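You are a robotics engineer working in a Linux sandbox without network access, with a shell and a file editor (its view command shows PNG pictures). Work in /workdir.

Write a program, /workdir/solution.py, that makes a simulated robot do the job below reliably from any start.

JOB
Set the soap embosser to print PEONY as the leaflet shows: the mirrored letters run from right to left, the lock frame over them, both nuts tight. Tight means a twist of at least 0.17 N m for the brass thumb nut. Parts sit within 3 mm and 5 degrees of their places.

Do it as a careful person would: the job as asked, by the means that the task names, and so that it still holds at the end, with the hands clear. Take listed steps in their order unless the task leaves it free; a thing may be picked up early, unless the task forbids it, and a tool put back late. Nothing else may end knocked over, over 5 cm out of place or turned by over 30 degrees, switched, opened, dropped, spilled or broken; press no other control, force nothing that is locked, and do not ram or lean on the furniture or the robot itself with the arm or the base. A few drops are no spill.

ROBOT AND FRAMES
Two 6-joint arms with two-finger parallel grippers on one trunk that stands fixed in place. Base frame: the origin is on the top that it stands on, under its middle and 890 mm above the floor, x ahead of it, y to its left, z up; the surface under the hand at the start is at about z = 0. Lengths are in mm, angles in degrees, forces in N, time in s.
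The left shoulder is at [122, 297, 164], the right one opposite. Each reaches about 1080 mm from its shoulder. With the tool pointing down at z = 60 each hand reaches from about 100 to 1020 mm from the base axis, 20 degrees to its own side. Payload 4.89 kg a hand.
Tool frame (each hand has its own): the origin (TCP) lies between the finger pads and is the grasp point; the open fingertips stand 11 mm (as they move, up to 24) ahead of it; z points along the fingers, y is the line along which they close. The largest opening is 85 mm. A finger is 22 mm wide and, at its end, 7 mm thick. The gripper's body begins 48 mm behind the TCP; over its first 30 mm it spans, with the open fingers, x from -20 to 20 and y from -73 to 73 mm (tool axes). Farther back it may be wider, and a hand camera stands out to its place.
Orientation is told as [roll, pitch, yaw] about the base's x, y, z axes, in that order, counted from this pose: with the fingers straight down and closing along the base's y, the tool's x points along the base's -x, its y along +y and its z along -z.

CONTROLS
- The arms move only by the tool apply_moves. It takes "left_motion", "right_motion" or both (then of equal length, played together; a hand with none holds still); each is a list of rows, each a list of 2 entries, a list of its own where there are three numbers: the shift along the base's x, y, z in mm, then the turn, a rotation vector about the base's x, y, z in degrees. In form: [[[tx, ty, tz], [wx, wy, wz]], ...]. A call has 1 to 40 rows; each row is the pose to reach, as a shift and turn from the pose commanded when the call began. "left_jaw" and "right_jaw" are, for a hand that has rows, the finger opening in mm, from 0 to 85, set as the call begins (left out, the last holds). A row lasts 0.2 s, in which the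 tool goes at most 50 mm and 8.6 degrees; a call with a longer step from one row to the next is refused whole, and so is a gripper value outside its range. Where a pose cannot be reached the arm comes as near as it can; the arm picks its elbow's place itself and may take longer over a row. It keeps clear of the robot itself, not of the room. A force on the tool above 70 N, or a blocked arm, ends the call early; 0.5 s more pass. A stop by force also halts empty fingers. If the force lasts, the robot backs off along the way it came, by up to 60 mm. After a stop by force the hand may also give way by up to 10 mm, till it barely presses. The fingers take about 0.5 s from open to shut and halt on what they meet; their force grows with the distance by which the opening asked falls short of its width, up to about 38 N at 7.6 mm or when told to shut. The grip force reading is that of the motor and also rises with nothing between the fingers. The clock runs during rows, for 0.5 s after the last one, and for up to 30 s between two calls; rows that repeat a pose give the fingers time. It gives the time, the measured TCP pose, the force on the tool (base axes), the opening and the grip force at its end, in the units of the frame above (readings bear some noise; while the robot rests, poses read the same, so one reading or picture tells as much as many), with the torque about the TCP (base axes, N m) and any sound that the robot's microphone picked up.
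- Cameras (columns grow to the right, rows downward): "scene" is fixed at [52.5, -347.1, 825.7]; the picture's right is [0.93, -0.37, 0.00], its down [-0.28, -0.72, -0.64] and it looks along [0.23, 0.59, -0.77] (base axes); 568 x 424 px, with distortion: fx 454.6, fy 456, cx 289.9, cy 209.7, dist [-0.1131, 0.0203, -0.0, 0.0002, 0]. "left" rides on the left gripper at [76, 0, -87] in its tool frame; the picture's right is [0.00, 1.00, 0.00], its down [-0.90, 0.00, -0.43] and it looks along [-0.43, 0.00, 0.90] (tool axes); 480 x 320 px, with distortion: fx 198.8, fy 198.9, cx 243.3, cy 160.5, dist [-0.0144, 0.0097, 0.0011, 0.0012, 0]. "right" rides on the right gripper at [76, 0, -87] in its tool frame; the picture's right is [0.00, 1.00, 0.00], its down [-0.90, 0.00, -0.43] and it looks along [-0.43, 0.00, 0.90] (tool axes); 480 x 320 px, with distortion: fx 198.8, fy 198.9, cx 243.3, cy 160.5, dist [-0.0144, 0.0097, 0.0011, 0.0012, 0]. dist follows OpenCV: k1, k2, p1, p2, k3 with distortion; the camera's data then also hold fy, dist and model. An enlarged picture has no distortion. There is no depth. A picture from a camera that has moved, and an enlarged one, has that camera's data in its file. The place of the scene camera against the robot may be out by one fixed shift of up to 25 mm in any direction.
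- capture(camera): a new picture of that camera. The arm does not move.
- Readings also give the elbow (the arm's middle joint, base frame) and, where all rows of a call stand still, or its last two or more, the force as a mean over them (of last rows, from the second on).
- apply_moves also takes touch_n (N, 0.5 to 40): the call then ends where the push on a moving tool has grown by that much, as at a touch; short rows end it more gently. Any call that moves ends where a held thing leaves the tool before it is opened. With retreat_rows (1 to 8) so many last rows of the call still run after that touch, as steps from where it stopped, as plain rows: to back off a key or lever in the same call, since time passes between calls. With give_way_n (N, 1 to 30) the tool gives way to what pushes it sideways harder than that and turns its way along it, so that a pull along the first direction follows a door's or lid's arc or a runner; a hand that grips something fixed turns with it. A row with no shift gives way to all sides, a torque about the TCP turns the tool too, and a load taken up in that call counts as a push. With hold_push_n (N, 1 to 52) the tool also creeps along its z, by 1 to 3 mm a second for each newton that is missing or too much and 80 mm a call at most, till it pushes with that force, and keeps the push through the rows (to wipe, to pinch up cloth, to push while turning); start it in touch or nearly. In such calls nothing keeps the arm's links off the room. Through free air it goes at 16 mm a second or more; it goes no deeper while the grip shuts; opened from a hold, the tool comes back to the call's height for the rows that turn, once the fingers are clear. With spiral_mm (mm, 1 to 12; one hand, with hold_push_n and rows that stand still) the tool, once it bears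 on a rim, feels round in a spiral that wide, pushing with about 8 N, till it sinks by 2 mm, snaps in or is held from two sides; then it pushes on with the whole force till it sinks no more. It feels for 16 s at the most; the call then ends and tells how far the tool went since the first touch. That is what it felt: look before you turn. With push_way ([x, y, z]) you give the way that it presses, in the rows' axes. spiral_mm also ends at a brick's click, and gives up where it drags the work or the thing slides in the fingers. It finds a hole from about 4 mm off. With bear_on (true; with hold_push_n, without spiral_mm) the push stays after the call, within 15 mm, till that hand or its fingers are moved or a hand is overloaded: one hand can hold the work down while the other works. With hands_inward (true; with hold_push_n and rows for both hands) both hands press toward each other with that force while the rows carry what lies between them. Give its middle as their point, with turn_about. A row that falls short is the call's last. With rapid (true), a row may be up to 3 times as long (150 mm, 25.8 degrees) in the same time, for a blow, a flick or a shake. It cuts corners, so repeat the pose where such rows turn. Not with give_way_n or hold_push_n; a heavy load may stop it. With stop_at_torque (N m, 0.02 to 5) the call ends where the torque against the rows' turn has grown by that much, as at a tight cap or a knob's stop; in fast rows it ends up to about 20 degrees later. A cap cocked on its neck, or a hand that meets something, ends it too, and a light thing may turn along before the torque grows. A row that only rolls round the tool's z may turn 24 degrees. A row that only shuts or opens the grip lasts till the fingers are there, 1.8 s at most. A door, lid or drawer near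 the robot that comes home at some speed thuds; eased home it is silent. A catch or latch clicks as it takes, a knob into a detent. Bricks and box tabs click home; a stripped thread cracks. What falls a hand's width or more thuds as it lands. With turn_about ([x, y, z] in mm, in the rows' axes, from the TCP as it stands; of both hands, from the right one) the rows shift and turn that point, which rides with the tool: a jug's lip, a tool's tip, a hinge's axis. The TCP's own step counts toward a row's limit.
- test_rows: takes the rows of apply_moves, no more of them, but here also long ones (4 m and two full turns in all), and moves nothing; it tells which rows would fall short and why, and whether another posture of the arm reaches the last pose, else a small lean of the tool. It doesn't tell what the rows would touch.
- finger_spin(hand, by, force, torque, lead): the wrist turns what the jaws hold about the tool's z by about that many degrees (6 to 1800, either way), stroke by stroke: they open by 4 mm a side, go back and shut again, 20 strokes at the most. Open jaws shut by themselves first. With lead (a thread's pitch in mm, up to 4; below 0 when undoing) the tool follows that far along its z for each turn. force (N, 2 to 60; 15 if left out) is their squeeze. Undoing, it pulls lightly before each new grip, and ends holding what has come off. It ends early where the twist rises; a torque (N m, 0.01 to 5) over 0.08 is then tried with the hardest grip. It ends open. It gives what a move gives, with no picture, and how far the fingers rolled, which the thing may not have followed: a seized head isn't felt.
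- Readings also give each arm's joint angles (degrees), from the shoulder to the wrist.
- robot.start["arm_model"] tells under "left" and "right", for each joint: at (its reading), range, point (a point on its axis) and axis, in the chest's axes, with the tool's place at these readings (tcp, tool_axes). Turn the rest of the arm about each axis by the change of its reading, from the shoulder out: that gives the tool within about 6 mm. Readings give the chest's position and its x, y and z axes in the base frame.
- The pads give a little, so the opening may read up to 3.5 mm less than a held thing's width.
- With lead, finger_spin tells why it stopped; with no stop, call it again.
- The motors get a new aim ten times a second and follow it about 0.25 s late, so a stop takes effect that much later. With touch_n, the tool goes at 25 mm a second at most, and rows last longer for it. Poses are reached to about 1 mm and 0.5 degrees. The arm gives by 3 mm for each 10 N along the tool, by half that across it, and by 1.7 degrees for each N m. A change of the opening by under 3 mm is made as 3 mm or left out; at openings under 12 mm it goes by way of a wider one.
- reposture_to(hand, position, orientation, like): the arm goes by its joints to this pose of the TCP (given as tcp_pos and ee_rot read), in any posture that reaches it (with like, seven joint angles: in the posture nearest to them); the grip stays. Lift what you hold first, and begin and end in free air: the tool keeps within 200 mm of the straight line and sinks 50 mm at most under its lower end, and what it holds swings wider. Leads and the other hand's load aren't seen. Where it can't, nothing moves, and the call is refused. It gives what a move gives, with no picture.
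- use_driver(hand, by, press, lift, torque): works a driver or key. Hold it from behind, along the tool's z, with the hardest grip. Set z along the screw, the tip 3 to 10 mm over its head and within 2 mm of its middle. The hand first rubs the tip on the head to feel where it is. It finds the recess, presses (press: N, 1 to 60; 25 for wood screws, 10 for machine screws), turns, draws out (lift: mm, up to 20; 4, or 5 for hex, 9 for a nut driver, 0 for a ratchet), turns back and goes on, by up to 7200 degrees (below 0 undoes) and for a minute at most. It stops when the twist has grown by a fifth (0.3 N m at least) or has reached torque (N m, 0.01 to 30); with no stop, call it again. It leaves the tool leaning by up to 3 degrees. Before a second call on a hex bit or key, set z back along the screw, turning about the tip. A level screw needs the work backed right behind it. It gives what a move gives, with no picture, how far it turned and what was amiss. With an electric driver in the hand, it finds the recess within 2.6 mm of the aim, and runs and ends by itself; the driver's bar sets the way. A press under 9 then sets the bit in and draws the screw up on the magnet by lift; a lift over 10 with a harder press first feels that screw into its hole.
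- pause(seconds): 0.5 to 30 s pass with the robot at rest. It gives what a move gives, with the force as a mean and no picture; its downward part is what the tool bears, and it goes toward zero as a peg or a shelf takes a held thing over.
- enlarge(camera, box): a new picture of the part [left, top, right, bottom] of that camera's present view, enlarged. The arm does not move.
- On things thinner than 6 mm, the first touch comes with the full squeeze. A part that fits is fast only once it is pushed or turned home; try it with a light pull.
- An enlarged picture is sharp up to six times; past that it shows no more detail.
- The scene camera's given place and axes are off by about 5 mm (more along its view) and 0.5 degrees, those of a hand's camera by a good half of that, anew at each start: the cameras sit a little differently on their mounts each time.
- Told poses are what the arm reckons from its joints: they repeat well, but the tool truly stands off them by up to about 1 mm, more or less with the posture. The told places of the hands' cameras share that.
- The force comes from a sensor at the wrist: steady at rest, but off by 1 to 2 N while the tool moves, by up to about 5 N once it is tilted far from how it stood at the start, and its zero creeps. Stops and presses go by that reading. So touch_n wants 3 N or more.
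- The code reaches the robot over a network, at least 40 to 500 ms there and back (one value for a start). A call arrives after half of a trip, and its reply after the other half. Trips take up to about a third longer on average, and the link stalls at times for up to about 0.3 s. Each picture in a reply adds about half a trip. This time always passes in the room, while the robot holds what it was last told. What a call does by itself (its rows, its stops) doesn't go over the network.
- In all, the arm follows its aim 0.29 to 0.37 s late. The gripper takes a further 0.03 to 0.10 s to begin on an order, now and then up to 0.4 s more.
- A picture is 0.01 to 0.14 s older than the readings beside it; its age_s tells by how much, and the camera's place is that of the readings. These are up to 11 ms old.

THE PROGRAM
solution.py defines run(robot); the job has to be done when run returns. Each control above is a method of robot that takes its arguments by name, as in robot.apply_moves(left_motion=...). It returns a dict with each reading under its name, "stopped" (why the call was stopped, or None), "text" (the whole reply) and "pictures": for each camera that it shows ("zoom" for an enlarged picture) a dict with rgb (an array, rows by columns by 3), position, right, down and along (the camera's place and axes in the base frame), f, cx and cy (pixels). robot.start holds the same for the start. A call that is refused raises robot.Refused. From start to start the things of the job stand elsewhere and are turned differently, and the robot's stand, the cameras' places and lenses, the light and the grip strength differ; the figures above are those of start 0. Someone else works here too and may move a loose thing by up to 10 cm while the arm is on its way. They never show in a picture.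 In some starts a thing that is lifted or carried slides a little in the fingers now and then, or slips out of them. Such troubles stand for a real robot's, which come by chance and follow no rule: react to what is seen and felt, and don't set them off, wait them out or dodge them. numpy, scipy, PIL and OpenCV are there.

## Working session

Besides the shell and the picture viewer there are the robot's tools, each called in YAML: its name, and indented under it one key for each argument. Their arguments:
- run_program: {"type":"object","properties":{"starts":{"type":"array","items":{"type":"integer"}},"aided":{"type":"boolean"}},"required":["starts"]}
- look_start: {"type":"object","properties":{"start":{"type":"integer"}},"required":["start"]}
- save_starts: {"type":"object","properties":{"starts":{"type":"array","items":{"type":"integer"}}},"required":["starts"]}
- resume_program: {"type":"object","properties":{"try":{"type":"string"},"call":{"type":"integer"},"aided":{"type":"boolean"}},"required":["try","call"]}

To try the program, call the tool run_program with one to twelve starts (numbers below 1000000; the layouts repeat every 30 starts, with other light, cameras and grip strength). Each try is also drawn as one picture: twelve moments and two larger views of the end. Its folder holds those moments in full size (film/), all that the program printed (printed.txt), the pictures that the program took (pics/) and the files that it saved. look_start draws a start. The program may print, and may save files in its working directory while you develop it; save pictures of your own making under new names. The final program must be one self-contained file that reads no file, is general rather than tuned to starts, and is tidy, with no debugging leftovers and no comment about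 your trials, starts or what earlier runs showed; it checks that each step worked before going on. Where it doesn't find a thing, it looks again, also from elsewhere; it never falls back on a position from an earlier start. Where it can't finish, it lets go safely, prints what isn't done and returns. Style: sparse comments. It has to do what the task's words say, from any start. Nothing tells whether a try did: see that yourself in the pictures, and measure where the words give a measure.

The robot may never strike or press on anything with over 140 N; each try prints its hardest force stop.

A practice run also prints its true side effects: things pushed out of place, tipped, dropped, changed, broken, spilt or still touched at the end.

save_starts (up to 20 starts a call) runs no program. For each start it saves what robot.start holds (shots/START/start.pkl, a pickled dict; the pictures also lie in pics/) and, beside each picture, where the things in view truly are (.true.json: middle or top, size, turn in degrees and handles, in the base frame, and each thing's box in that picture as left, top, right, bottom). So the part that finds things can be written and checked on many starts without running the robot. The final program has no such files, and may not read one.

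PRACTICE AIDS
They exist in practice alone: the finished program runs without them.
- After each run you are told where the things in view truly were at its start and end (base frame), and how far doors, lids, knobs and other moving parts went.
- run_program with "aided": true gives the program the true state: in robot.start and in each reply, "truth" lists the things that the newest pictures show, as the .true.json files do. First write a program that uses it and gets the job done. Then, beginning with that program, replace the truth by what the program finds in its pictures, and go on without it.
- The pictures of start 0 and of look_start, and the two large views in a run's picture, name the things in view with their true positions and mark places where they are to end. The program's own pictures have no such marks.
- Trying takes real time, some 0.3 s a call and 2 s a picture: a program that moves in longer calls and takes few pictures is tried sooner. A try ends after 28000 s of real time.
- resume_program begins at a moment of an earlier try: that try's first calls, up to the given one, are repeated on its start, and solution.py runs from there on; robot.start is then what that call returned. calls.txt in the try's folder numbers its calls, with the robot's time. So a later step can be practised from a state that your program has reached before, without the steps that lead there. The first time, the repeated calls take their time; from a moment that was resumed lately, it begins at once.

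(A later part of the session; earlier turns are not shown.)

```bash
cd /workdir; cat dev/p4_job.py
```

```text
# ---------------------------------------------------------------- parts

LEVEL, LEANING = (3, 3, 0.15, 0.01, 0.01, 3), (3, 3, 5, 8, 8, 3)
LEANS = [(0, 0)] + [(k * a, k * b) for k in (1, -1) for a, b in ((8, 0), (22, 0), (0, 13), (0, 33))]
CLEAR_Z, CARRY_Z = 100.0, 50.0
TORQUE, LEAST_TORQUE = 0.26, 0.2


class Part:
    """A loose part: how it looks, how it is gripped, and where it was last seen (T)."""

    T, rests, fallen, length = None, (BOARD_TOP, 0.0, BASE_TOP), (), None
    grip_x, grip_yaws, aside, asides = 0.0, (0, 180), 0, (0,)
    first_turn, lying, doubted = 0, False, False

    def variant(self, **changes):
        other = copy(self)
        vars(other).update(changes)
        return other

    def holds(self):
        """Its grips, each as a cost and a variant of the part: as usual, off centre, and across its length."""
        kinds = [self]
        if self.length:
            kinds.append(self.variant(width=self.length, opening=self.length + 10, grip_x=0, grip_yaws=(90, 270)))
        return [(i + abs(a) ** 0.5 / 2, kind.variant(aside=a)) for i, kind in enumerate(kinds) for a in self.asides]

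    def fitting_holds(self):
        return self.holds()

    def grip_pose(self, yaw=0, lean=0):
        tips = pose(self.grip_x, 0, self.tips + max(0, lean) / 10, yaw) @ pose(self.aside, pitch=lean)
        return tips @ pose(z=fingertip(self.width))

    def hover(self, T, grip):
        """The hand's pose for a last look at the part at T. It never leans so as to lower the camera."""
        over = pose(*apply(T, [self.grip_x, 0, self.top + 14]), yaw_of(T) + yaw_of(grip))
        return over @ pose(self.aside, pitch=max(0, lean_of(grip))) @ pose(z=fingertip(self.width))

    def view(self, hand, T, margin):
        return hand.look(T, self.half[0] + margin, self.half[1] + margin, self.top)

    def settle(self, view, guess):
        """The best level fit near guess over the heights at which it may rest: (pose, support)."""
        top, fits = guess[:3, 3] + [0, 0, self.top], []
        for z in self.rests:
            place = guess[:3, 3] + (view.eye - top) * (z - guess[2, 3]) / (view.eye - top)[2]
            fits.append(fit([view], self.model, pose(*place, yaw_of(guess)), LEVEL, (3, 1.5, 0.8, 0.4)))
        return self.checked(view, *best(fits))

    def locate(self, view, guess):
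        """As settle, but it may lie some way off the guess, or lean on something."""
        found = self.settle(view, guess)
        if found[1] < 0.8:
            others = self.spot(view, guess[:3, 3], (self.half[0] + 20,) * 2)
            found = best([found] + [self.settle(view, self.turned_like(T, guess)) for T in others])
        if found[1] < 0.7:
            starts = [guess] + [found[0] @ pose(z=self.top) @ pose(pitch=a, roll=b) @ pose(z=-self.top)
                                for a, b in LEANS]
            fits = [fit([view], self.model, T, LEANING, (4, 2.5, 1.5, 0.8, 0.4)) for T in starts]
            T, score = best((T, score * (T[2, 2] > 0.7 and -1 < T[2, 3] < 45)) for T, score in fits)
            found = best([found, self.checked(view, T, score - 0.15)])
        return found

    def checked(self, view, T, score):
        return T, score if score > 0.4 and self.is_at(view, T) else 0.3 * score

    def spot_by_colour(self, view, centre, half):
        return []

    def is_at(self, view, T):
        """A second test, where the edges alone could be those of something else."""
        return True

    def is_in(self, seat):
        distance, angle = apart(self.turned_like(self.T, seat), seat)
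        return distance < 3 and angle < 4 and not self.doubted

    def turned_like(self, T, other):
        return min((T @ pose(yaw=turn) for turn in self.turns), key=lambda U: apart(U, other)[1])


class Fallen(Part):
    """Stands in for a part that has fallen over.

    R is the part's pose in a level frame in which the fingers close along y and the part's top points
    to -x or down. Taken with the hand leaning one way and set down leaning the other, it turns up.
    """

    half, lying = (14, 14), True

    def __init__(self, R, size, grip_x, tips, turns=(0,)):
        self.R, self.grip_x, self.tips, self.turns = R, grip_x, tips, turns
        self.length, self.width, self.top = size
        self.opening = self.width + 10

    def model(self, eye):
        return moved(self.R, self.outline(apply(inv(self.R), eye)))


class FallenBlock(Fallen):
    """A block on its side or its head: plain cream on top, and with paint at the letter's end only."""

    sure, asides, outline = 0.6, (0, 7, -7), staticmethod(block_outline)

    def spot(self, view, centre, half):
        edges = self.model(np.array([0.0, 0.0, 1e4]))
        edges[:, 2] = edges[:, 2].mean()
        guesses = search(view, edges, centre, half, 1.0, range(0, 360 // len(self.turns), 8), 4)
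        fits = [self.settle(view, T @ pose(yaw=turn)) for T in guesses for turn in (0, 180)]
        return [T for T, _ in sorted(fits, key=lambda f: -f[1])[:3]]

    def is_at(self, view, T):
        face, block = T @ pose(z=self.top), T @ self.R
        if view.cream(view.colour(face, 4, 4)) < 0.3 or paint_share(view, face, 5.5, 5.5) > 0.03:
            return False
        if apply(inv(block), view.eye)[2] < LETTER_TOP / 2:
            return paint_share(view, block @ pose(z=-1), 5.5, 8) < 0.1
        return (view.cream(view.flatten(block @ pose(z=LETTER_TOP), 5.5, 8, 0.5)[0]) < 0.3).mean() > 0.1


class FallenNut(Fallen):
    """A nut on its side or its head. The knurl misleads a search by edges, so its colour is used."""

    sure, outline = 0.6, staticmethod(nut_outline)

    def spot(self, view, centre, half):
        blobs = spot_colour(view, centre, half, brass)[:2]
        return [T @ pose(yaw=yaw) for T in blobs for yaw in range(0, 360 // len(self.turns), 20)]

    def is_at(self, view, T):
        return brass(view.flatten(raised(T, self.top / 2), 6, 6, 1.0)[0]).mean() > 0.4


class Block(Part):
    half, top = (BLOCK_X, FOOT_Y), LETTER_TOP
    length, width, opening, tips = 13.5, 19, 27, 10.0
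    grip_x, asides = -3.0, (0, 7, -7)
    rim, side, droop = BASE_TOP - 1, 270, 0.1
    sure, certain = 0.55, 0.55
    rests = (*Part.rests, POCKET_FLOOR)
    boxes = staticmethod(block_boxes)

    def __init__(self, letter):
        self.letter, self.name, self.model = letter, f"letter {letter}", block_model(letter)
        self.turns = (0, 180) if letter in SAME_UPSIDE_DOWN else (0,)
        self.seat = pocket(letter) if letter in WORD else None
        self.fallen = [FallenBlock(pose(13, 0, BLOCK_X, 0, -90), (26, 19, 2 * BLOCK_X), -5, 5.5),
                       FallenBlock(pose(13, 0, 14.1, 0, -101.5) @ pose(yaw=90), (27, 13.5, 26), -2, 10),
                       FallenBlock(pose(0, 0, LETTER_TOP, 0, 180), (13.5, 26, LETTER_TOP), -3, 16, (0, 180))]

    def fitting_holds(self):
        """Only this grip, a little off centre, keeps the fingers clear of the letter set before."""
        return [(0, self)]

    def spot_by_colour(self, view, centre, half):
        return spot_colour(view, centre, half, view.cream)

    def spot(self, view, centre, half):
        return [T for _, letter, T in spot_letters(view, centre, half) if letter == self.letter]

    def is_at(self, view, T):
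        below = apply(T, [0, 0, BODY_TOP]) - [0, 0, BODY_TOP]
        score, letter, read = read_letter(view, below)
        #D log('   read', letter, score, inv(T) @ read)
        distance, angle = apart(self.turned_like(read, T), pose(*below, yaw_of(T)))
        return score > 0.6 and letter == self.letter and distance < 3 and angle < 15


class Frame(Part):
    name, half, top = "lock frame", (92, 20), FRAME_TOP
    width, opening, tips = 40, 50, 1.0
    turns, asides = (0, 180), (0, 15, -15, 35, -35)
    rim, side, droop = POCKET_FLOOR + BODY_TOP, -280, 1.0
    sure, certain = 0.5, 0.5
    rests = (RAIL_TOP, BOARD_TOP, 0.0, FRAME_SEAT, POCKET_FLOOR + LETTER_TOP)
    model, boxes, seat = staticmethod(frame_model), staticmethod(frame_boxes), pose(z=FRAME_SEAT)

    def spot(self, view, centre, half):
        return search(view, FRAME_EDGES, centre, half, 1.5, range(0, 180, 3))


class Nut(Part):
    half, top = (NUT_RADIUS, NUT_RADIUS), NUT_TOP
    width, opening, tips = 24, 33, 5.0
    turns, grip_yaws, first_turn = range(0, 360, 20), range(0, 360, 45), 140
    rim, side, droop = STUD_TOP, -280, 0.1
    sure, certain = 0.65, 0.85
    rests = (*Part.rests, FRAME_SEAT + FRAME_TOP)
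    model, boxes = staticmethod(nut_model), staticmethod(nut_boxes)

    def __init__(self, end):
        self.name, self.height = f"nut at the {WORD[0 if end > 0 else -1]} end", 0.0
        self.seat = pose(x=end * STUD_X, z=FRAME_SEAT + FRAME_TOP)
        self.fallen = [FallenNut(pose(0, 0, NUT_TOP, 0, 180), (None, 24, NUT_TOP), 0, 5, range(0, 360, 30)),
                       FallenNut(pose(9.75, 0, 12.3, 0, -90), (NUT_TOP, 24, 24.5), -1.5, 8)]

    def spot_by_colour(self, view, centre, half):
        return spot_colour(view, centre, half, brass)

    def spot(self, view, centre, half):
        return [T for T in search(view, NUT_EDGES, centre, half, 1.0, [0], 6) if self.settle(view, T)[1] > 0.4]

    def is_in(self, seat):
        return norm((self.T - seat)[:2, 3]) < 6


# ---------------------------------------------------------------- the job

class Job:
    def __init__(self, robot):
        readings = dict(robot.start)
        self.robot, self.hands = robot, [Hand(robot, side, readings) for side in ("right", "left")]
        self.hand, self.base, self.built = self.hands[0], None, Assembly()
        self.blocks, self.frame, self.nuts = [Block(c) for c in WORD], Frame(), [Nut(1), Nut(-1)]
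        self.to_tighten = self.nuts + self.nuts[:1]
        self.lost_at = None
        self.dead_ends = []  # fallen parts that were seen but could not be taken
        self.blocked = []  # grips at which the hand met something beside the part

    def use(self, hand):
        """The other arm waits high up, out of the way."""
        for other in self.hands:
            if other is not hand:
                other.park()
        self.hand = hand
        return hand

    # Looking

    def stations(self, near, shift):
        """Takes a camera to places straight over the work area, the nearest first."""
        for step in (0, -200, 200, -400, 400, -600, 600, -800, 800):
            y = near + shift + step
            if -520 < y < 570:
                hand = self.use(self.hand if self.hand.sign * y > -150 else self.hands[int(y > 0)])
                hand.travel(pose(370, y, 170, 0, 25), CLEAR_Z, jaw=85)
                yield hand, y

    def find_base(self):
        for shift in (0, 100):
            for hand, y in self.stations(0, shift):
                view = hand.look(pose(300, y), 250, 300)
                for guess in search(view, BASE_EDGES, [300, y, 0], (220, 300), 2.0, range(-180, 0, 3), 2):
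                    close = hand.look(guess, 125, 45, STUD_TOP)
                    sigma = (5, 5, 0.15 if hand.calibrated else 6, 0.01, 0.01, 4)
                    T, score = best(fit_base(close, self.built.model, guess @ pose(yaw=turn), sigma)
                                    for turn in ((0, 180) if self.built.letters else (0,)))
                    #D log('base', score, guess, T); show(close, self.built.model, T)
                    if score > 0.5:
                        self.base = pose(*T[:2, 3], 0, yaw_of(T))
                        return
        raise Trouble("the embosser base was not found")

    def calibrate(self, hand):
        """Learns how the hand's camera truly sits from views of the base."""
        self.use(hand)
        views, easy = [], hand.easy_yaw(self.base[:2, 3])
        for z, yaw in ((190, 0), (100, -100), (100, 0), (65, 50), (100, 100)):
            hand.travel(pose(*self.base[:2, 3], z, 0.5 * easy + yaw), CLEAR_Z - 35, jaw=85)
            views.append(hand.look(self.base, 106, 41, STUD_TOP))
        lens, base, score = calibrate(views, self.built.model, self.base)
        #D log('calibrated', hand.side, lens, base, score); [show(v, self.built.model, base) for v in views]
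        if score < 0.55:
            self.base = None
            raise Trouble("the views of the base did not agree")
        hand.grey = hand.grey + np.median([v.tint(v.colour(raised(base, BASE_TOP), 95, 30)) for v in views], axis=0)
        hand.lens, hand.calibrated, self.base = lens, True, base

    def vantage(self, hand, above, more=()):
        """The pose near this one from which the base shows best around the point below it."""
        def merit(T):
            camera = T @ hand.camera
            edges = moved(self.base, self.built.model(apply(inv(self.base), camera[:3, 3])))
            blockers, overhang = finger_boxes(T, hand.gap) + list(more), 0
            if hand.part:
                blockers += hand.part.boxes(T @ hand.held)
                overhang = max(0, T[0, 3] + abs((T @ hand.held)[0, 0]) * hand.part.half[0] - 440)
            q = apply(inv(camera), edges[:, :3])
            seen = ~hidden(camera[:3, 3], edges[:, :3], blockers) & (abs(q[:, :2]) < q[:, 2:] * [1.1, 0.7]).all(1)
            weight = seen * np.exp(-norm(edges[:, :2] - above[:2, 3], axis=1) / 80)
            least = np.linalg.eigvalsh(edges[:, 6:8].T @ (weight[:, None] * edges[:, 6:8]))[0]
            return np.sqrt(max(least, 0)) - hand.strain(T) - overhang / 5 - apart(T, above)[0] / 50
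        turn = pose(yaw=yaw_of(above))
        return max((pose(*apply(turn, [x, y, 0])) @ above for x in (0, 30, 60) for y in (-45, 0, 45)), key=merit)

    def sight_base(self, hand, more=()):
        """Measures the base from where the hand is."""
        view = hand.look(self.base, 104, 39, STUD_TOP)
        view.blockers += list(more) + (hand.part.boxes(hand.T @ hand.held) if hand.part else [])
        T, score = fit_base(view, self.built.model, self.base, LEVEL)
        #D log('sight_base', T, score); show(view, self.built.model, T)
        if score < (0.3 if apart(T, self.base)[0] < 2 else 0.45):
            self.base = None
            raise Trouble("the base is not where it was")
        self.base = pose(*T[:2, 3], 0, yaw_of(T))
        return T

    def identify(self, hand, part, guess):
        """The part as it shows in a close view: itself, its stand-in if it has fallen over, or None."""
        view, found = part.view(hand, guess, 22), [(0, None)]
        for kind in (part, *part.fallen):
            kind.T, score = kind.locate(view, guess)
            #D log('identify', part.name, (part, *part.fallen).index(kind), kind.T, score, 'vetoed' * bool(score > kind.sure and self.ruled_out(view, kind)))
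            if score > kind.sure and not self.ruled_out(view, kind):
                found.append((score - kind.sure, kind))
            if kind is part and score > part.certain:
                break
        kind = max(found, key=lambda f: f[0])[1]
        #D show(view, (kind or part).model, (kind or part).T)
        return kind

    def ruled_out(self, view, kind):
< truncated lines 315-379 >
...nd.strain(put) + self.hindrance(take)
                total += 1.5 * (hand is not self.hand) + 0.3 * (grip[0, 0] < 0)
                room = WRIST_RANGE + wrap(yaw_of(put) - hand.easy_yaw(put[:2, 3]))
                if total < 100 and room > kind.first_turn:
                    options.append((total, kind, hand, T, grip, goal))
        for cost, kind, hand, T, grip, goal in sorted(options, key=lambda o: o[0]):
            take, put = T @ grip, goal @ grip
            alike = [apart(take, A)[1] < 20 and apart(put, B)[1] < 20 for other, A, B in refused if other is hand]
            if any(alike) or len(alike) > 15:
                continue
            margin = pose(-4, 0, -5) @ take
            if self.use(hand).reaches(kind.hover(T, grip), take, margin, raised(take, 50), raised(put, 40), put):
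                #D log('grip', hand.side, cost, take, put, kind.width, kind.aside)
                kind.T = T
                return kind, hand, grip, goal
            #D log('refused', hand.side, cost, take, put)
            refused.append((hand, take, put))
        return None

    def pick(self, part, hand, grip):
        """Takes and lifts the part; False if the hand meets something on the way down."""
        for height in (CLEAR_Z, 0, 0):
            hand.travel(part.hover(part.T, grip), height, jaw=part.opening)
            view = part.view(hand, part.T, 9)
            T, score = part.locate(view, part.T)
            #D log('hover', T, score); show(view, part.model, T)
            if score < part.sure - 0.05:
                raise Trouble("it is not where it was")
            off, part.T = apart(T, part.T)[0], T
            if off < 3:
                break
        take, above = part.T @ grip, part.top - part.tips
        hand.move(raised(take, above + 8), raised(take, above + 6))
        if hand.feel(raised(take, 5), 3) or hand.feel(take, 1.5):
            if hand.place[2] > take[2, 3] + 3.5:
                #D log('BLOCKED', hand.place[2] - take[2, 3])
                self.blocked.append(take)
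                hand.rise(CLEAR_Z - 20)
                return False
            hand.move(raised(hand.T, 1))
        #D log('at grasp', inv(take) @ hand.T)
        hand.grip(0)
        if abs(hand.gap - part.width) > 2.5:
            hand.grip(part.opening)
            raise Trouble("the fingers did not close on it")
        hand.part, hand.held, self.blocked, self.dead_ends = part, inv(grip), [], []
        hand.held[[0, 2], 3] = (inv(hand.T) @ part.T)[[0, 2], 3]
        #D log('held', hand.gap, hand.held)
        hand.lift(max(CARRY_Z, part.T[2, 3] + 20))
        return True

    def take(self, part, ways):
        """Picks the part up in the easiest of the ways that works; returns that way's goal, or None."""
        for _ in range(8):
            choice = self.choose_grip(part, ways)
            if choice is None:
                break
            kind, hand, grip, goal = choice
            if self.pick(kind, hand, grip):
                return goal
            part.T = kind.T
        return None

    def swing(self, hand, goal):
        """A long part is turned near the robot, clear of what stands at the back."""
        stops = []
        if hand.part.half[0] > 50 and apart(hand.T, goal)[1] > 10:
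            stops = [pose(x=min(0, 290 - T[0, 3])) @ T for T in (hand.T, goal)]
        hand.move(*stops, goal)

    def release(self, hand):
        part, hand.part = hand.part, None
        hand.grip(part.opening)

    def set_down(self, hand, goal):
        """Sets the held part on whatever is at goal, and takes the hand up."""
        hand.lift(CARRY_Z)
        put = goal @ inv(hand.held)
        over = pose(*put[:2, 3], max(hand.place[2], put[2, 3] + 30), yaw_of(put), np.clip(lean_of(put), 0, 25))
        self.swing(hand, over)
        hand.move(raised(put, 30), raised(put, 12))
        hand.feel(raised(put, -22), 1.5, force=4)
        #D log('set down', hand.T @ hand.held, hand.gap)
        if hand.place[2] > put[2, 3] + 5 and goal is not hand.part.T:
            raise Trouble("there was no room to set it down")
        self.release(hand)
        hand.move(raised(hand.T, 45), raised(over, 20))

    def shift(self, part):
        """Takes a part to empty ground, turning it up on the way if it has fallen over."""
        spots = self.clear_spots(self.hand)
        ways = [(20 * crowd + 4 + cost + lean / 8, kind, lean, T)
                for (crowd, T), (cost, kind), lean in product(spots, part.holds(), (0, 25, 40))]
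        if part.lying:
            righting = pose(z=14, pitch=85) @ pose(z=-part.top / 2)
            ways += [(20 * crowd, part.variant(grip_yaws=(0,)), -25, T @ righting) for crowd, T in spots]
        self.dead_ends.append((part, part.T))
        goal = self.take(part, ways)
        if goal is None:
            self.blocked = []
            raise Trouble("the fingers cannot get at it")
        self.set_down(self.hand, goal)
        self.lost_at = goal[:2, 3]

    def fetch(self, part):
        """Picks the part up with a grip that can take it to its seat; False if it is there already."""
        for _ in range(5):
            found, seat = self.find(part), self.base @ part.seat
            if found is part:
                if part.is_in(seat):
                    return False
                if self.take(part, [(cost, kind, 0, seat) for cost, kind in part.fitting_holds()]) is not None:
                    return True
            self.shift(found)
        raise Trouble("it could not be brought into a good position")

    # Fitting

    def check_hold(self, hand):
        """Measures how the part sits in the fingers: about as it was taken, or slid straight down."""
        part, T = hand.part, hand.T
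        view, fits = part.view(hand, T @ hand.held, 7), [(hand.held, 0.38)]
        shifts = [(x, 0) for x in np.linspace(-2.4, 2.4, 7)] + [(0, z) for z in range(-8, -1)]
        for (x, z), y in product(shifts, (-1.2, 0, 1.2)):
            sigma = (0.3, 0.5, 1, part.droop, part.droop, 0.5) if z else (0.7, 0.5, 0.05, part.droop, part.droop, 0.7)
            found, score = fit([view], part.model, T @ pose(x, y, z) @ hand.held, sigma, (1, 0.5, 0.3))
            held = inv(T) @ found
            fits.append((held, score - 0.12 * (z < 0) - 0.015 * norm((held - hand.held)[:2, 3]) ** 2))
        #D log('check_hold', hand.gap, (best(fits)[0] - hand.held)[:3, 3], *best(fits)); show(view, part.model, T @ best(fits)[0])
        hand.held = best(fits)[0]

    def carry(self, hand):
        """Takes the part near its seat, to where the base shows well, and measures both."""
        seat = self.base @ hand.part.seat
        self.swing(hand, self.vantage(hand, raised(seat, CARRY_Z - seat[2, 3]) @ inv(hand.held)))
        self.check_hold(hand)
        return self.sight_base(hand) @ hand.part.seat

    def height(self, hand, seat):
        return (hand.T @ hand.held - seat)[2, 3]

    def lower(self, hand, seat):
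        """Brings the held part over its seat and down until it touches."""
        part = hand.part
        rim = part.rim - part.seat[2, 3]
        hand.lift(CARRY_Z - 3)
        above = raised(seat, CARRY_Z - seat[2, 3]) @ inv(hand.held)
        hand.move(above)
        hand.square_up(above, 0.25 if part.half[0] > 50 else 0.8)
        gain = 1.0
        for height in (7, 5.8, 4.6, 3.4, 2.2):
            miss = (seat - hand.T @ hand.held)[:3, 3]
            if height < 7 and norm(miss[:2]) < 0.35:
                break
            if hand.feel(pose(*miss * [gain, gain, 1] + [0, 0, rim + height]) @ hand.T, 2):
                return
            gain = 0.5
        hand.feel(raised(hand.T, -self.height(hand, seat) - 2), 1)
        #D log('lowered', inv(seat) @ hand.T @ hand.held, hand.reading('force'))

    def seated(self, hand, seat):
        return self.height(hand, seat) < 3

    def caught(self, hand, seat):
        """Gives a nut its first turn and tries it with a light pull."""
        if self.height(hand, seat) > STUD_TOP - seat[2, 3] + 4:
            return False
        start = hand.T
        turns = [seat @ pose(yaw=a) @ inv(seat) @ start for a in np.linspace(0, -hand.part.first_turn, 21)]
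        hand.play([hand.place_of(T) for T in turns[1:]], hold_push_n=4)
        #D log('turned', inv(seat) @ hand.T @ hand.held, hand.reading('force'), hand.readings['stopped'])
        holds = hand.feel(raised(hand.T, 5), 1, force=3)
        #D log('pulled', holds, inv(seat) @ hand.T @ hand.held, hand.reading('force'))
        if not holds:
            hand.move(raised(start, 5))
            hand.feel(raised(start, -3), 1)
        return holds

    def insert(self, hand, is_home):
        for _ in range(3):
            seat = self.carry(hand)
            self.lower(hand, seat)
            if is_home(hand, seat):
                return
            touch = hand.place[2]
            hand.play([hand.place] * 3, hold_push_n=8, spiral_mm=2.5)
            #D log('spiral', inv(seat) @ hand.T @ hand.held, hand.reading('force'), hand.readings['stopped'])
            if is_home(hand, seat) or touch - hand.place[2] > hand.part.rim - seat[2, 3] - 1.7:
                return
            hand.lift(CARRY_Z)
        raise Trouble("it did not go in")

    def gauge(self, hand, part, sigma, heights=(0,)):
        """Where a part that has been let go sits against its seat, and the support for that."""
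        new = part.boxes(self.base @ part.seat)
        hand.rise(CLEAR_Z - 20)
        view = part.view(hand, self.base @ part.seat, 12)
        hand.move(self.vantage(hand, hand.T, new))
        seat = self.sight_base(hand, new) @ part.seat
        view.blockers += [box(self.base, [-100, -35, 0], [100, 35, BASE_TOP])]
        view.blockers += [] if part in self.nuts else self.built.boxes(self.base)
        T, score = best(fit([view], part.model, raised(seat, z), sigma) for z in heights)
        #D log('gauge', part.name, inv(seat) @ T, score); show(view, part.model, T)
        return inv(seat) @ T, score

    def place(self, part):
        if self.fetch(part):
            self.insert(self.hand, self.seated)
            self.release(self.hand)
        off, score = self.gauge(self.hand, part, (1, 1, 0.3, 0.3, 0.3, 2))
        part.doubted = score < part.sure or norm(off[:3, 3]) > 2
        if part.doubted:
            raise Trouble("it does not sit in its place")
        if part is self.frame:
            self.built.frame = part.seat @ pose(*off[:2, 3], 0, yaw_of(off))
        else:
            self.built.letters.append(part.letter)

    def start_nut(self, nut):
        if self.fetch(nut):
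            self.insert(self.hand, self.caught)
            self.release(self.hand)
        nut.height = 5.0
        self.built.nuts.append(nut)

    def gauge_nut(self, hand, nut):
        """Measures how high the nut stands on its stud; returns its pose."""
        off, score = self.gauge(hand, nut, (0.5, 0.5, 3, 0.3, 0.3, 0.01), (0, 3, 6))
        if score < 0.3:
            self.built.nuts.remove(nut)
        if score < nut.sure - 0.1:
            raise Trouble("it does not show clearly on its stud")
        nut.height = off[2, 3]
        return self.base @ nut.seat @ pose(*off[:3, 3])

    def run_down(self, hand):
        """Turns the nut between the fingers until it stops; returns the twist that was reached."""
        twist, force = 0.0, 20
        for _ in range(5):
            why = hand.call("finger_spin", hand=hand.side, by=1800, force=force, torque=TORQUE, lead=THREAD)["stopped"]
            #D log('spin', hand.T, hand.readings['fingers rolled'], why)
            if not why:
                continue
            told = re.search(r"([\d.]+) N m", why)
            twist = TORQUE if "torque asked" in why else float(told[1]) if told else 0.0
            if twist >= TORQUE or force > 20:
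                break
            force = 40
        return twist

    def tighten(self, nut):
        """A nut that fails goes to the back of the queue, so that the other one gets its turn."""
        self.to_tighten.append(self.to_tighten.pop(0))
        seat = self.base @ nut.seat
        grips = [(hand, pose(*seat[:3, 3], yaw) @ nut.grip_pose()) for hand in self.hands for yaw in range(0, 360, 30)]
        hand, grip = min(grips, key=lambda g: g[0].strain(g[1]) + 1.5 * (g[0] is not self.hand))
        self.use(hand).travel(raised(grip, 30), CLEAR_Z - 20, jaw=nut.opening)
        grip = pose(*self.gauge_nut(hand, nut)[:3, 3], yaw_of(grip)) @ nut.grip_pose()
        hand.move(raised(grip, 25), raised(grip, 13))
        if hand.feel(grip, 2):
            raise Trouble("the fingers met something on the way down")
        twist = self.run_down(hand)
        self.gauge_nut(hand, nut)
        if twist < LEAST_TORQUE:
            raise Trouble("it did not come tight")
        if nut.height > 3:
            raise Trouble("it is stiff, but not down on the frame")
        self.to_tighten.pop()

    # The whole

    def steps_left(self):
        built = self.built
        steps = [(f"calibrating the {h.side} camera", self.calibrate, h) for h in self.hands if not h.calibrated]
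        steps += [(f"setting the {b.name}", self.place, b) for b in self.blocks if b.letter not in built.letters]
        steps += [("laying the lock frame", self.place, self.frame)] * (built.frame is None)
        steps += [(f"starting the {n.name}", self.start_nut, n) for n in self.nuts if n not in built.nuts]
        return steps + [(f"tightening the {n.name}", self.tighten, n) for n in self.to_tighten]

    def clear(self):
        """Puts a part that is still held back where it was taken, and raises the hand."""
        if self.hand.part:
            self.set_down(self.hand, self.hand.part.T)
        self.hand.rise(CLEAR_Z - 20)

    def work(self):
        failures = Counter()
        while self.steps_left() and max(failures.values(), default=0) < 9:
            name, step, subject = self.steps_left()[0]
            try:
                self.clear()
                if self.base is None:
                    self.find_base()
                step(subject)
                self.lost_at = None
                #D state(self)
            except (Trouble, self.robot.Refused) as trouble:
                print(f"While {name}: {trouble}")
                #D show(self.hand.look(pose(*self.hand.place[:2]), 120, 120), frame_model, pose(z=-1000))
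                failures[name] += 3 if isinstance(trouble, Missing) else 1
                self.lost_at = self.hand.place[:2]

    def finish(self):
        for last_step in (self.clear, self.hand.park):
            try:
                last_step()
            except (Trouble, self.robot.Refused) as trouble:
                print(f"While clearing the hands: {trouble}")
        left = dict.fromkeys(name for name, _, _ in self.steps_left())
        print("Not done: " + "; ".join(left) if left else f"The embosser is set to {WORD} and both nuts are tight.")


def run(robot):
    job = Job(robot)
    try:
        job.work()
    finally:
        job.finish()
```

```bash
cd /workdir; sed -n 312,385p dev/p4_job.py
```

```text
        return kind

    def ruled_out(self, view, kind):
        """Whether this is a part fitted already, a dead end, or an upright block that only seems to lie."""
        seats = [nut.seat for nut in self.built.nuts] + [pocket(c) for c in self.built.letters]
        if any(norm((self.base @ seat - kind.T)[:2, 3]) < 6 for seat in seats):
            return True
        if not kind.lying:
            return False
        if any(other is kind and apart(kind.T, T)[0] < 15 for other, T in self.dead_ends):
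            return True
        fits = [Block(letter).settle(view, T) for _, letter, T in spot_letters(view, kind.T[:3, 3], (30, 30))]
        others = self.built.boxes(self.base) + [b for T, score in fits if score > 0.7 for b in block_boxes(T)]
        return hidden(view.eye, apply(kind.T, [[0, 0, kind.top / 4]]), others)[0]

    def find(self, part):
        """Looks where the part was lost or is likely to be, then farther off, then again more thoroughly."""
        wide, lost = part.half[0], self.lost_at is not None
        near, seat = self.lost_at if lost else self.base[:2, 3] + [0, part.side], self.base @ part.seat
        for shift in (0, 100):
            for hand, y in self.stations(near[1], shift):
                thorough = shift or lost and abs(y - near[1]) < 250
                guesses, others = [], []
                for x in (305, 170, 430) if thorough else (305,):
                    centre = [x, y, part.rests[0]]
                    view = hand.look(pose(*centre), 90 + wide, 125 + wide)
                    guesses += part.spot(view, centre, (100 + wide, 140 + wide))
                    if thorough:
                        others += part.spot_by_colour(view, centre, (72, 130))
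                others = sorted(others, key=lambda T: norm(T[:2, 3] - near))[:12]
                if thorough and abs(y - seat[1, 3]) < 130:
                    guesses.insert(0, seat)
                for guess in guesses + others:
                    found = self.identify(hand, part, guess)
                    if found:
                        return found
        self.dead_ends = []
        raise Missing("it was not found")

    def clear_spots(self, hand):
        """Poses on empty ground with room along their x for a leaning hand, the emptiest first."""
        centre, spots = [280, np.clip(hand.place[1], -300, 350), 15], []
        busy, points = clutter(hand.look(pose(*centre), 130, 250), centre, (130, 260), 2.0)
        near_base = (abs(apply(inv(self.base), points)[..., :2]) < [145, 80]).all(2)
        outside = (abs(points[..., :2] - centre[:2]) > [90, 150]).any(2)
        things = np.clip(cv2.blur(busy, (13, 13)) / 0.4, 0, 1) ** 2
        for yaw, anchor in ((90, 10), (-90, 60)):
            cost = cv2.dilate(things, np.ones((71, 41)), anchor=(20, anchor)) / 3
            cost += 3 * cv2.blur(busy, (23, 23)) + near_base + outside
            spots += [(cost[p], pose(*points[p][:2], BOARD_TOP, yaw)) for p in peaks(-cost, 21, 3, -1)]
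        #D log('spots', *[a for s in sorted(spots, key=lambda s: s[0]) for a in s])
        return sorted(spots, key=lambda s: s[0])

    # Taking and setting down

    def hindrance(self, take):
        """The cost of a grip that is like one at which the hand met something."""
        near = [apart(take, other) for other in self.blocked]
        return sum(100 if d < 4 and a < 20 else 3 * (d < 12) * np.cos(np.radians(a)) ** 2 for d, a in near)

    def choose_grip(self, part, ways):
        """The easiest of the ways (cost, variant, lean, goal) within reach: variant, hand, grip and goal."""
        options, refused = [], []
        for (cost, kind, lean, goal), hand, turn in product(ways, self.hands, part.turns):
            for yaw in kind.grip_yaws:
                T, grip = part.T @ pose(yaw=turn), kind.grip_pose(yaw, lean)
                take, put = T @ grip, goal @ grip
                total = cost + hand.strain(take) + hand.strain(put) + self.hindrance(take)
                total += 1.5 * (hand is not self.hand) + 0.3 * (grip[0, 0] < 0)
                room = WRIST_RANGE + wrap(yaw_of(put) - hand.easy_yaw(put[:2, 3]))
                if total < 100 and room > kind.first_turn:
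                    options.append((total, kind, hand, T, grip, goal))
        for cost, kind, hand, T, grip, goal in sorted(options, key=lambda o: o[0]):
            take, put = T @ grip, goal @ grip
```

```bash
cd /workdir; cat dev/p1_model.py
```

```text
"""Sets the soap embosser to PEONY: letters into the pockets, lock frame over them, both nuts tight.

Every part is located by fitting its edges to enlarged pictures of the hand cameras. A part's frame has
its origin in the middle of its underside. A hand's frame has z up and the camera on its -x side.
"""
import re
from collections import Counter
from copy import copy
from functools import lru_cache
from itertools import product

import cv2
import numpy as np
from numpy.linalg import inv, norm
from scipy.ndimage import gaussian_filter1d, maximum_filter
from scipy.spatial.transform import Rotation

WORD = "PEONY"

BASE_TOP, POCKET_FLOOR, PITCH = 20.0, 14.0, 17.0
STUD_X, STUD_TOP, THREAD = 78.1, 36.3, 1.0
BOARD_TOP, RAIL_TOP = 8.0, 15.0
BLOCK_X, BODY_Y, FOOT_Y = 6.84, 9.56, 13.05
FOOT_TOP, BODY_TOP, LETTER_TOP, STROKE, CAP = 7.0, 24.2, 26.35, 0.94, 0.6
FRAME_TOP, FRAME_SEAT = 8.0, 21.0
NUT_TOP, COLLAR_TOP, NUT_RADIUS = 15.0, 4.5, 12.5
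BLOCK_TINT, TINT_SPREAD = (0.09, -0.18), (0.1, 0.06)

# Strokes of the mirrored letters, in halves of a letter's width and height.
STROKES = {
    "P": [[(1, -1), (1, 1), (-.5, 1), (-1, .7), (-1, .2), (-.5, -.1), (1, -.1)]],
    "E": [[(-1, 1), (1, 1), (1, -1), (-1, -1)], [(1, 0), (-.5, 0)]],
    "O": [[(.5, 1), (-.5, 1), (-1, .6), (-1, -.6), (-.5, -1), (.5, -1), (1, -.6), (1, .6), (.5, 1)]],
    "N": [[(-1, 1), (-1, -1), (1, 1), (1, -1)]],
    "Y": [[(-1, 1), (0, 0), (1, 1)], [(0, 0), (0, -1)]],
    "T": [[(-1, 1), (1, 1)], [(0, 1), (0, -1)]],
    "L": [[(1, 1), (1, -1), (-1, -1)]],
    "M": [[(-1, -1), (-1, 1), (0, -.1), (1, 1), (1, -1)]],
}
SAME_UPSIDE_DOWN = "ON"


# ---------------------------------------------------------------- geometry

def wrap(angle, period=360):
    return (angle + period / 2) % period - period / 2


def pose(x=0.0, y=0.0, z=0.0, yaw=0.0, pitch=0.0, roll=0.0):
    T = np.eye(4)
    T[:3, :3] = Rotation.from_euler("xyz", [roll, pitch, yaw], degrees=True).as_matrix()
    T[:3, 3] = x, y, z
    return T


def nudge(step):
    T = np.eye(4)
    T[:3, :3] = cv2.Rodrigues(np.radians(step[3:6]))[0]
    T[:3, 3] = step[:3]
    return T


def apply(T, points):
    return np.asarray(points, float) @ T[:3, :3].T + T[:3, 3]


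def yaw_of(T):
    return np.degrees(np.arctan2(T[1, 0] - T[0, 1], T[0, 0] + T[1, 1]))


def lean_of(T):
    return np.degrees(np.arcsin(-T[2, 0]))


def apart(A, B):
    """Distance and angle between two poses."""
    D = inv(A) @ B
    return norm(D[:3, 3]), np.degrees(Rotation.from_matrix(D[:3, :3]).magnitude())


def raised(T, dz):
    return pose(z=dz) @ T


def box(T, low, high):
    return inv(T), np.array(low, float), np.array(high, float)


def hidden(eye, points, boxes):
    """Which points lie behind one of the boxes, seen from the eye."""
    out = np.zeros(points.shape[:-1], bool)
    for into, low, high in boxes:
        start = apply(into, eye)
        ray = apply(into, points) - start + 1e-9
        a, b = (low - start) / ray, (high - start) / ray
        enter, leave = np.minimum(a, b).max(-1), np.maximum(a, b).min(-1)
        out |= (enter < leave) & (enter < 1) & (leave > 0)
    return out


# ---------------------------------------------------------------- edge models
# An edge sample is a row: point, tangent, outward direction, and the sign of the outward
# change of brightness (0 where it may be either).

def line(a, b, outward, sign, step, trim=0.0):
    a, b = np.array(a, float), np.array(b, float)
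    length = norm(b - a)
    along = (b - a) / length
    s = np.linspace(trim, length - trim, max(2, int(length / step)))
    return np.c_[a + s[:, None] * along, np.tile([*along, *outward, sign], (len(s), 1))]


def rectangle(x, z, half_x, half_y, sign, step, trim):
    sides = []
    for k in (-1, 1):
        sides.append(line([x - half_x, k * half_y, z], [x + half_x, k * half_y, z], [0, k, 0], sign, step, trim))
        sides.append(line([x + k * half_x, -half_y, z], [x + k * half_x, half_y, z], [k, 0, 0], sign, step, trim))
    return np.vstack(sides)


def ring(x, z, radius, sign, count):
    a = np.arange(count) * 2 * np.pi / count
    c, s, o = np.cos(a), np.sin(a), np.zeros(count)
    return np.c_[x + radius * c, radius * s, o + z, -s, c, o, c, s, o, o + sign]


def facing(edges, eye):
    return ((eye - edges[:, :3]) * edges[:, 6:9]).sum(1) > 0


def moved(T, edges):
    R = T[:3, :3].T
    return np.c_[apply(T, edges[:, :3]), edges[:, 3:6] @ R, edges[:, 6:9] @ R, edges[:, 9]]


@lru_cache(None)
def strokes(letter):
    paths = [np.array(path) * [4.33, 6.86] for path in STROKES[letter]]
    return [(a, b) for path in paths for a, b in zip(path, path[1:])]


def stroke_distance(letter, xy):
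    out = np.inf
    for a, b in strokes(letter):
        s = np.clip((xy - a) @ (b - a) / ((b - a) @ (b - a)), 0, 1)
        out = np.minimum(out, norm(xy - a - s[..., None] * (b - a), axis=-1))
    return out


@lru_cache(None)
def letter_outline(letter):
    sides = []
    for a, b in strokes(letter):
        along = (b - a) / norm(b - a)
        across = np.array([-along[1], along[0]])
        for n in (across, -across):
            sides.append(line([*(a + STROKE * n), 0], [*(b + STROKE * n), 0], [*n, 0], 1, 0.6, 0.2))
        for end, n in ((a - CAP * along, -along), (b + CAP * along, along)):
            sides.append(line([*(end - 0.4 * across), 0], [*(end + 0.4 * across), 0], [*n, 0], 1, 0.25))
    return np.vstack(sides)


def letter_edges(letter, eye):
    """The outline of the raised letter; it is darker than the block's top."""
    edges = letter_outline(letter).copy()
    if eye[2] < LETTER_TOP + 20:
        return edges[:0]
    edges[:, 2] = np.where(facing(edges, eye), BODY_TOP, LETTER_TOP)
    beside = edges[:, :3] + 0.6 * edges[:, 6:9]
    ray = (eye - beside) / (eye - beside)[:, 2:]
    keep = np.ones(len(edges), bool)
    for z in np.linspace(LETTER_TOP, BODY_TOP, 4):
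        xy = (beside + ray * (z - beside[:, 2:]))[:, :2]
        keep &= stroke_distance(letter, xy) > STROKE + 0.4
    inside = ([BLOCK_X, BODY_Y] - abs(xy)).min(1)
    edges[inside < 0, 9] = 0
    return edges[keep & ((inside > 0.5) | (inside < -0.7))]


BLOCK_BOXES = (([-BLOCK_X, -BODY_Y, FOOT_TOP], [BLOCK_X, BODY_Y, BODY_TOP]),
               ([-BLOCK_X, -FOOT_Y, 0.75], [BLOCK_X, FOOT_Y, FOOT_TOP]))


def block_boxes(T):
    return [box(T, [-BLOCK_X, -BODY_Y, 0], [BLOCK_X, BODY_Y, LETTER_TOP]), box(T, *BLOCK_BOXES[1])]


def block_outline(eye, rounding=0.7):
    """The outline of a block's body and foot against what lies behind them."""
    axes, sides = np.eye(3), []
    for low, high in BLOCK_BOXES:
        middle, half = np.add(high, low) / 2, np.subtract(high, low) / 2
        for a, i, j in ((0, 1, 2), (1, 2, 0), (2, 0, 1)):
            for u, v in ((1, 1), (1, -1), (-1, 1), (-1, -1)):
                core = middle + u * axes[i] * (half[i] - rounding) + v * axes[j] * (half[j] - rounding)
                sight = eye - core
                if (u * sight[i] > 0) == (v * sight[j] > 0):
                    continue
                n = np.cross(axes[a], sight)
                n *= np.sign(u * n[i] + v * n[j]) / norm(n)
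                ends = [core + rounding * n + k * half[a] * axes[a] for k in (-1, 1)]
                sides.append(line(*ends, n, 0, 0.7, 1.4))
    edges = np.vstack(sides)
    beside = edges[:, :3] + 0.7 * edges[:, 6:9]
    own = [box(np.eye(4), *b) for b in BLOCK_BOXES] + [box(np.eye(4), [-6.2, -8.2, 9], [6.2, 8.2, LETTER_TOP])]
    return edges[~hidden(eye, eye + 2 * (beside - eye), own)]


def block_model(letter):
    return lambda eye: np.vstack([letter_edges(letter, eye), block_outline(eye)])


FRAME_EDGES = np.vstack([rectangle(0, FRAME_TOP, 92, 19.7, 0, 2, 2), rectangle(0, FRAME_TOP, 42, 10.7, 1, 1.5, 1.5),
                         ring(-STUD_X, FRAME_TOP, 3.9, 1, 24), ring(STUD_X, FRAME_TOP, 3.9, 1, 24)])
NUT_EDGES = np.vstack([ring(0, NUT_TOP, 11.75, 0, 64), ring(0, NUT_TOP, 3.33, 1, 32)])
BASE_EDGES = rectangle(0, BASE_TOP, 100, 35, 0, 2.5, 3)


def frame_model(eye):
    return FRAME_EDGES


def nut_model(eye):
    return NUT_EDGES


def nut_outline(eye):
    """The rims and flanks of a nut's knurled disc and collar, seen from any side."""
    sides = []
    for low, high, radius in ((COLLAR_TOP, NUT_TOP, 12.0), (0, COLLAR_TOP, 7.3)):
        for z, open_face in ((low, eye[2] < low), (high, eye[2] > high)):
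            rim = ring(0, z, radius, 0, int(5 * radius))
            sides.append(rim[facing(rim, eye) | open_face])
        if norm(eye[:2]) > 2 * radius:
            for k in (-1, 1):
                a = np.arctan2(eye[1], eye[0]) + k * np.arccos(radius / norm(eye[:2]))
                n = np.array([np.cos(a), np.sin(a), 0])
                sides.append(line(radius * n + [0, 0, low], radius * n + [0, 0, high], n, 0, 0.7, 0.7))
    sides += [ring(0, z, 3.33, 1, 24) for z in (0, NUT_TOP) if (eye[2] - z) * (z - 1) > 0.4 * norm(eye) * abs(z - 1)]
    edges = np.vstack(sides)
    own = [box(pose(yaw=a), [-r, -0.41 * r, low], [r, 0.41 * r, high]) for a in (0, 45, 90, 135)
           for low, high, r in ((COLLAR_TOP + 0.2, NUT_TOP - 0.2, 11), (0.2, COLLAR_TOP, 6.6))]
    return edges[~hidden(eye, edges[:, :3], own)]


def frame_boxes(T):
    return [box(T, [-92.5, y, 0], [92.5, y + 10.3, FRAME_TOP]) for y in (-20.4, 10.1)] + \
           [box(T, [x, -20.4, 0], [x + 51, 20.4, FRAME_TOP]) for x in (-92.5, 41.5)]


def nut_boxes(T):
    return [box(T @ pose(yaw=a), [-12.5, -5.5, 0], [12.5, 5.5, NUT_TOP]) for a in (0, 45, 90, 135)]


def pocket(letter):
    return pose(x=(2 - WORD.index(letter)) * PITCH, z=POCKET_FLOOR)


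class Assembly:
    """What has been put on the base so far, and how that looks."""

    def __init__(self):
        self.letters, self.frame, self.nuts = [], None, []

    def boxes(self, T):
        out = [b for c in self.letters for b in block_boxes(T @ pocket(c))]
        out += [] if self.frame is None else frame_boxes(T @ self.frame)
        return out + [b for nut in self.nuts for b in nut_boxes(T @ raised(nut.seat, nut.height))]

    def solids(self, T):
        return [box(T, [-100, -35, 0], [100, 35, BASE_TOP])] + self.boxes(T)

    def model(self, eye):
        lower = rectangle(0, 0.4, 100, 35, 0, 5, 3)
        edges = [BASE_EDGES, lower[facing(lower, eye)]] + [ring(k * STUD_X, STUD_TOP, 2.0, 0, 24) for k in (-1, 1)]
        edges += [rectangle(pocket(c)[0, 3], BASE_TOP, 7.97, 14.18, 1, 1.5, 1.0)
                  for c in WORD if c not in self.letters]
        if self.frame is not None:
            edges.append(moved(self.frame, rectangle(0, FRAME_TOP + 0.05, 92, 19.7, 0, 4, 2)))
        edges = np.vstack(edges)
        edges = [edges[~hidden(eye, edges[:, :3], self.boxes(np.eye(4)))]]
        edges += [moved(pocket(c), letter_edges(c, eye - pocket(c)[:3, 3]))[::5] for c in self.letters]
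        return np.vstack(edges)
```

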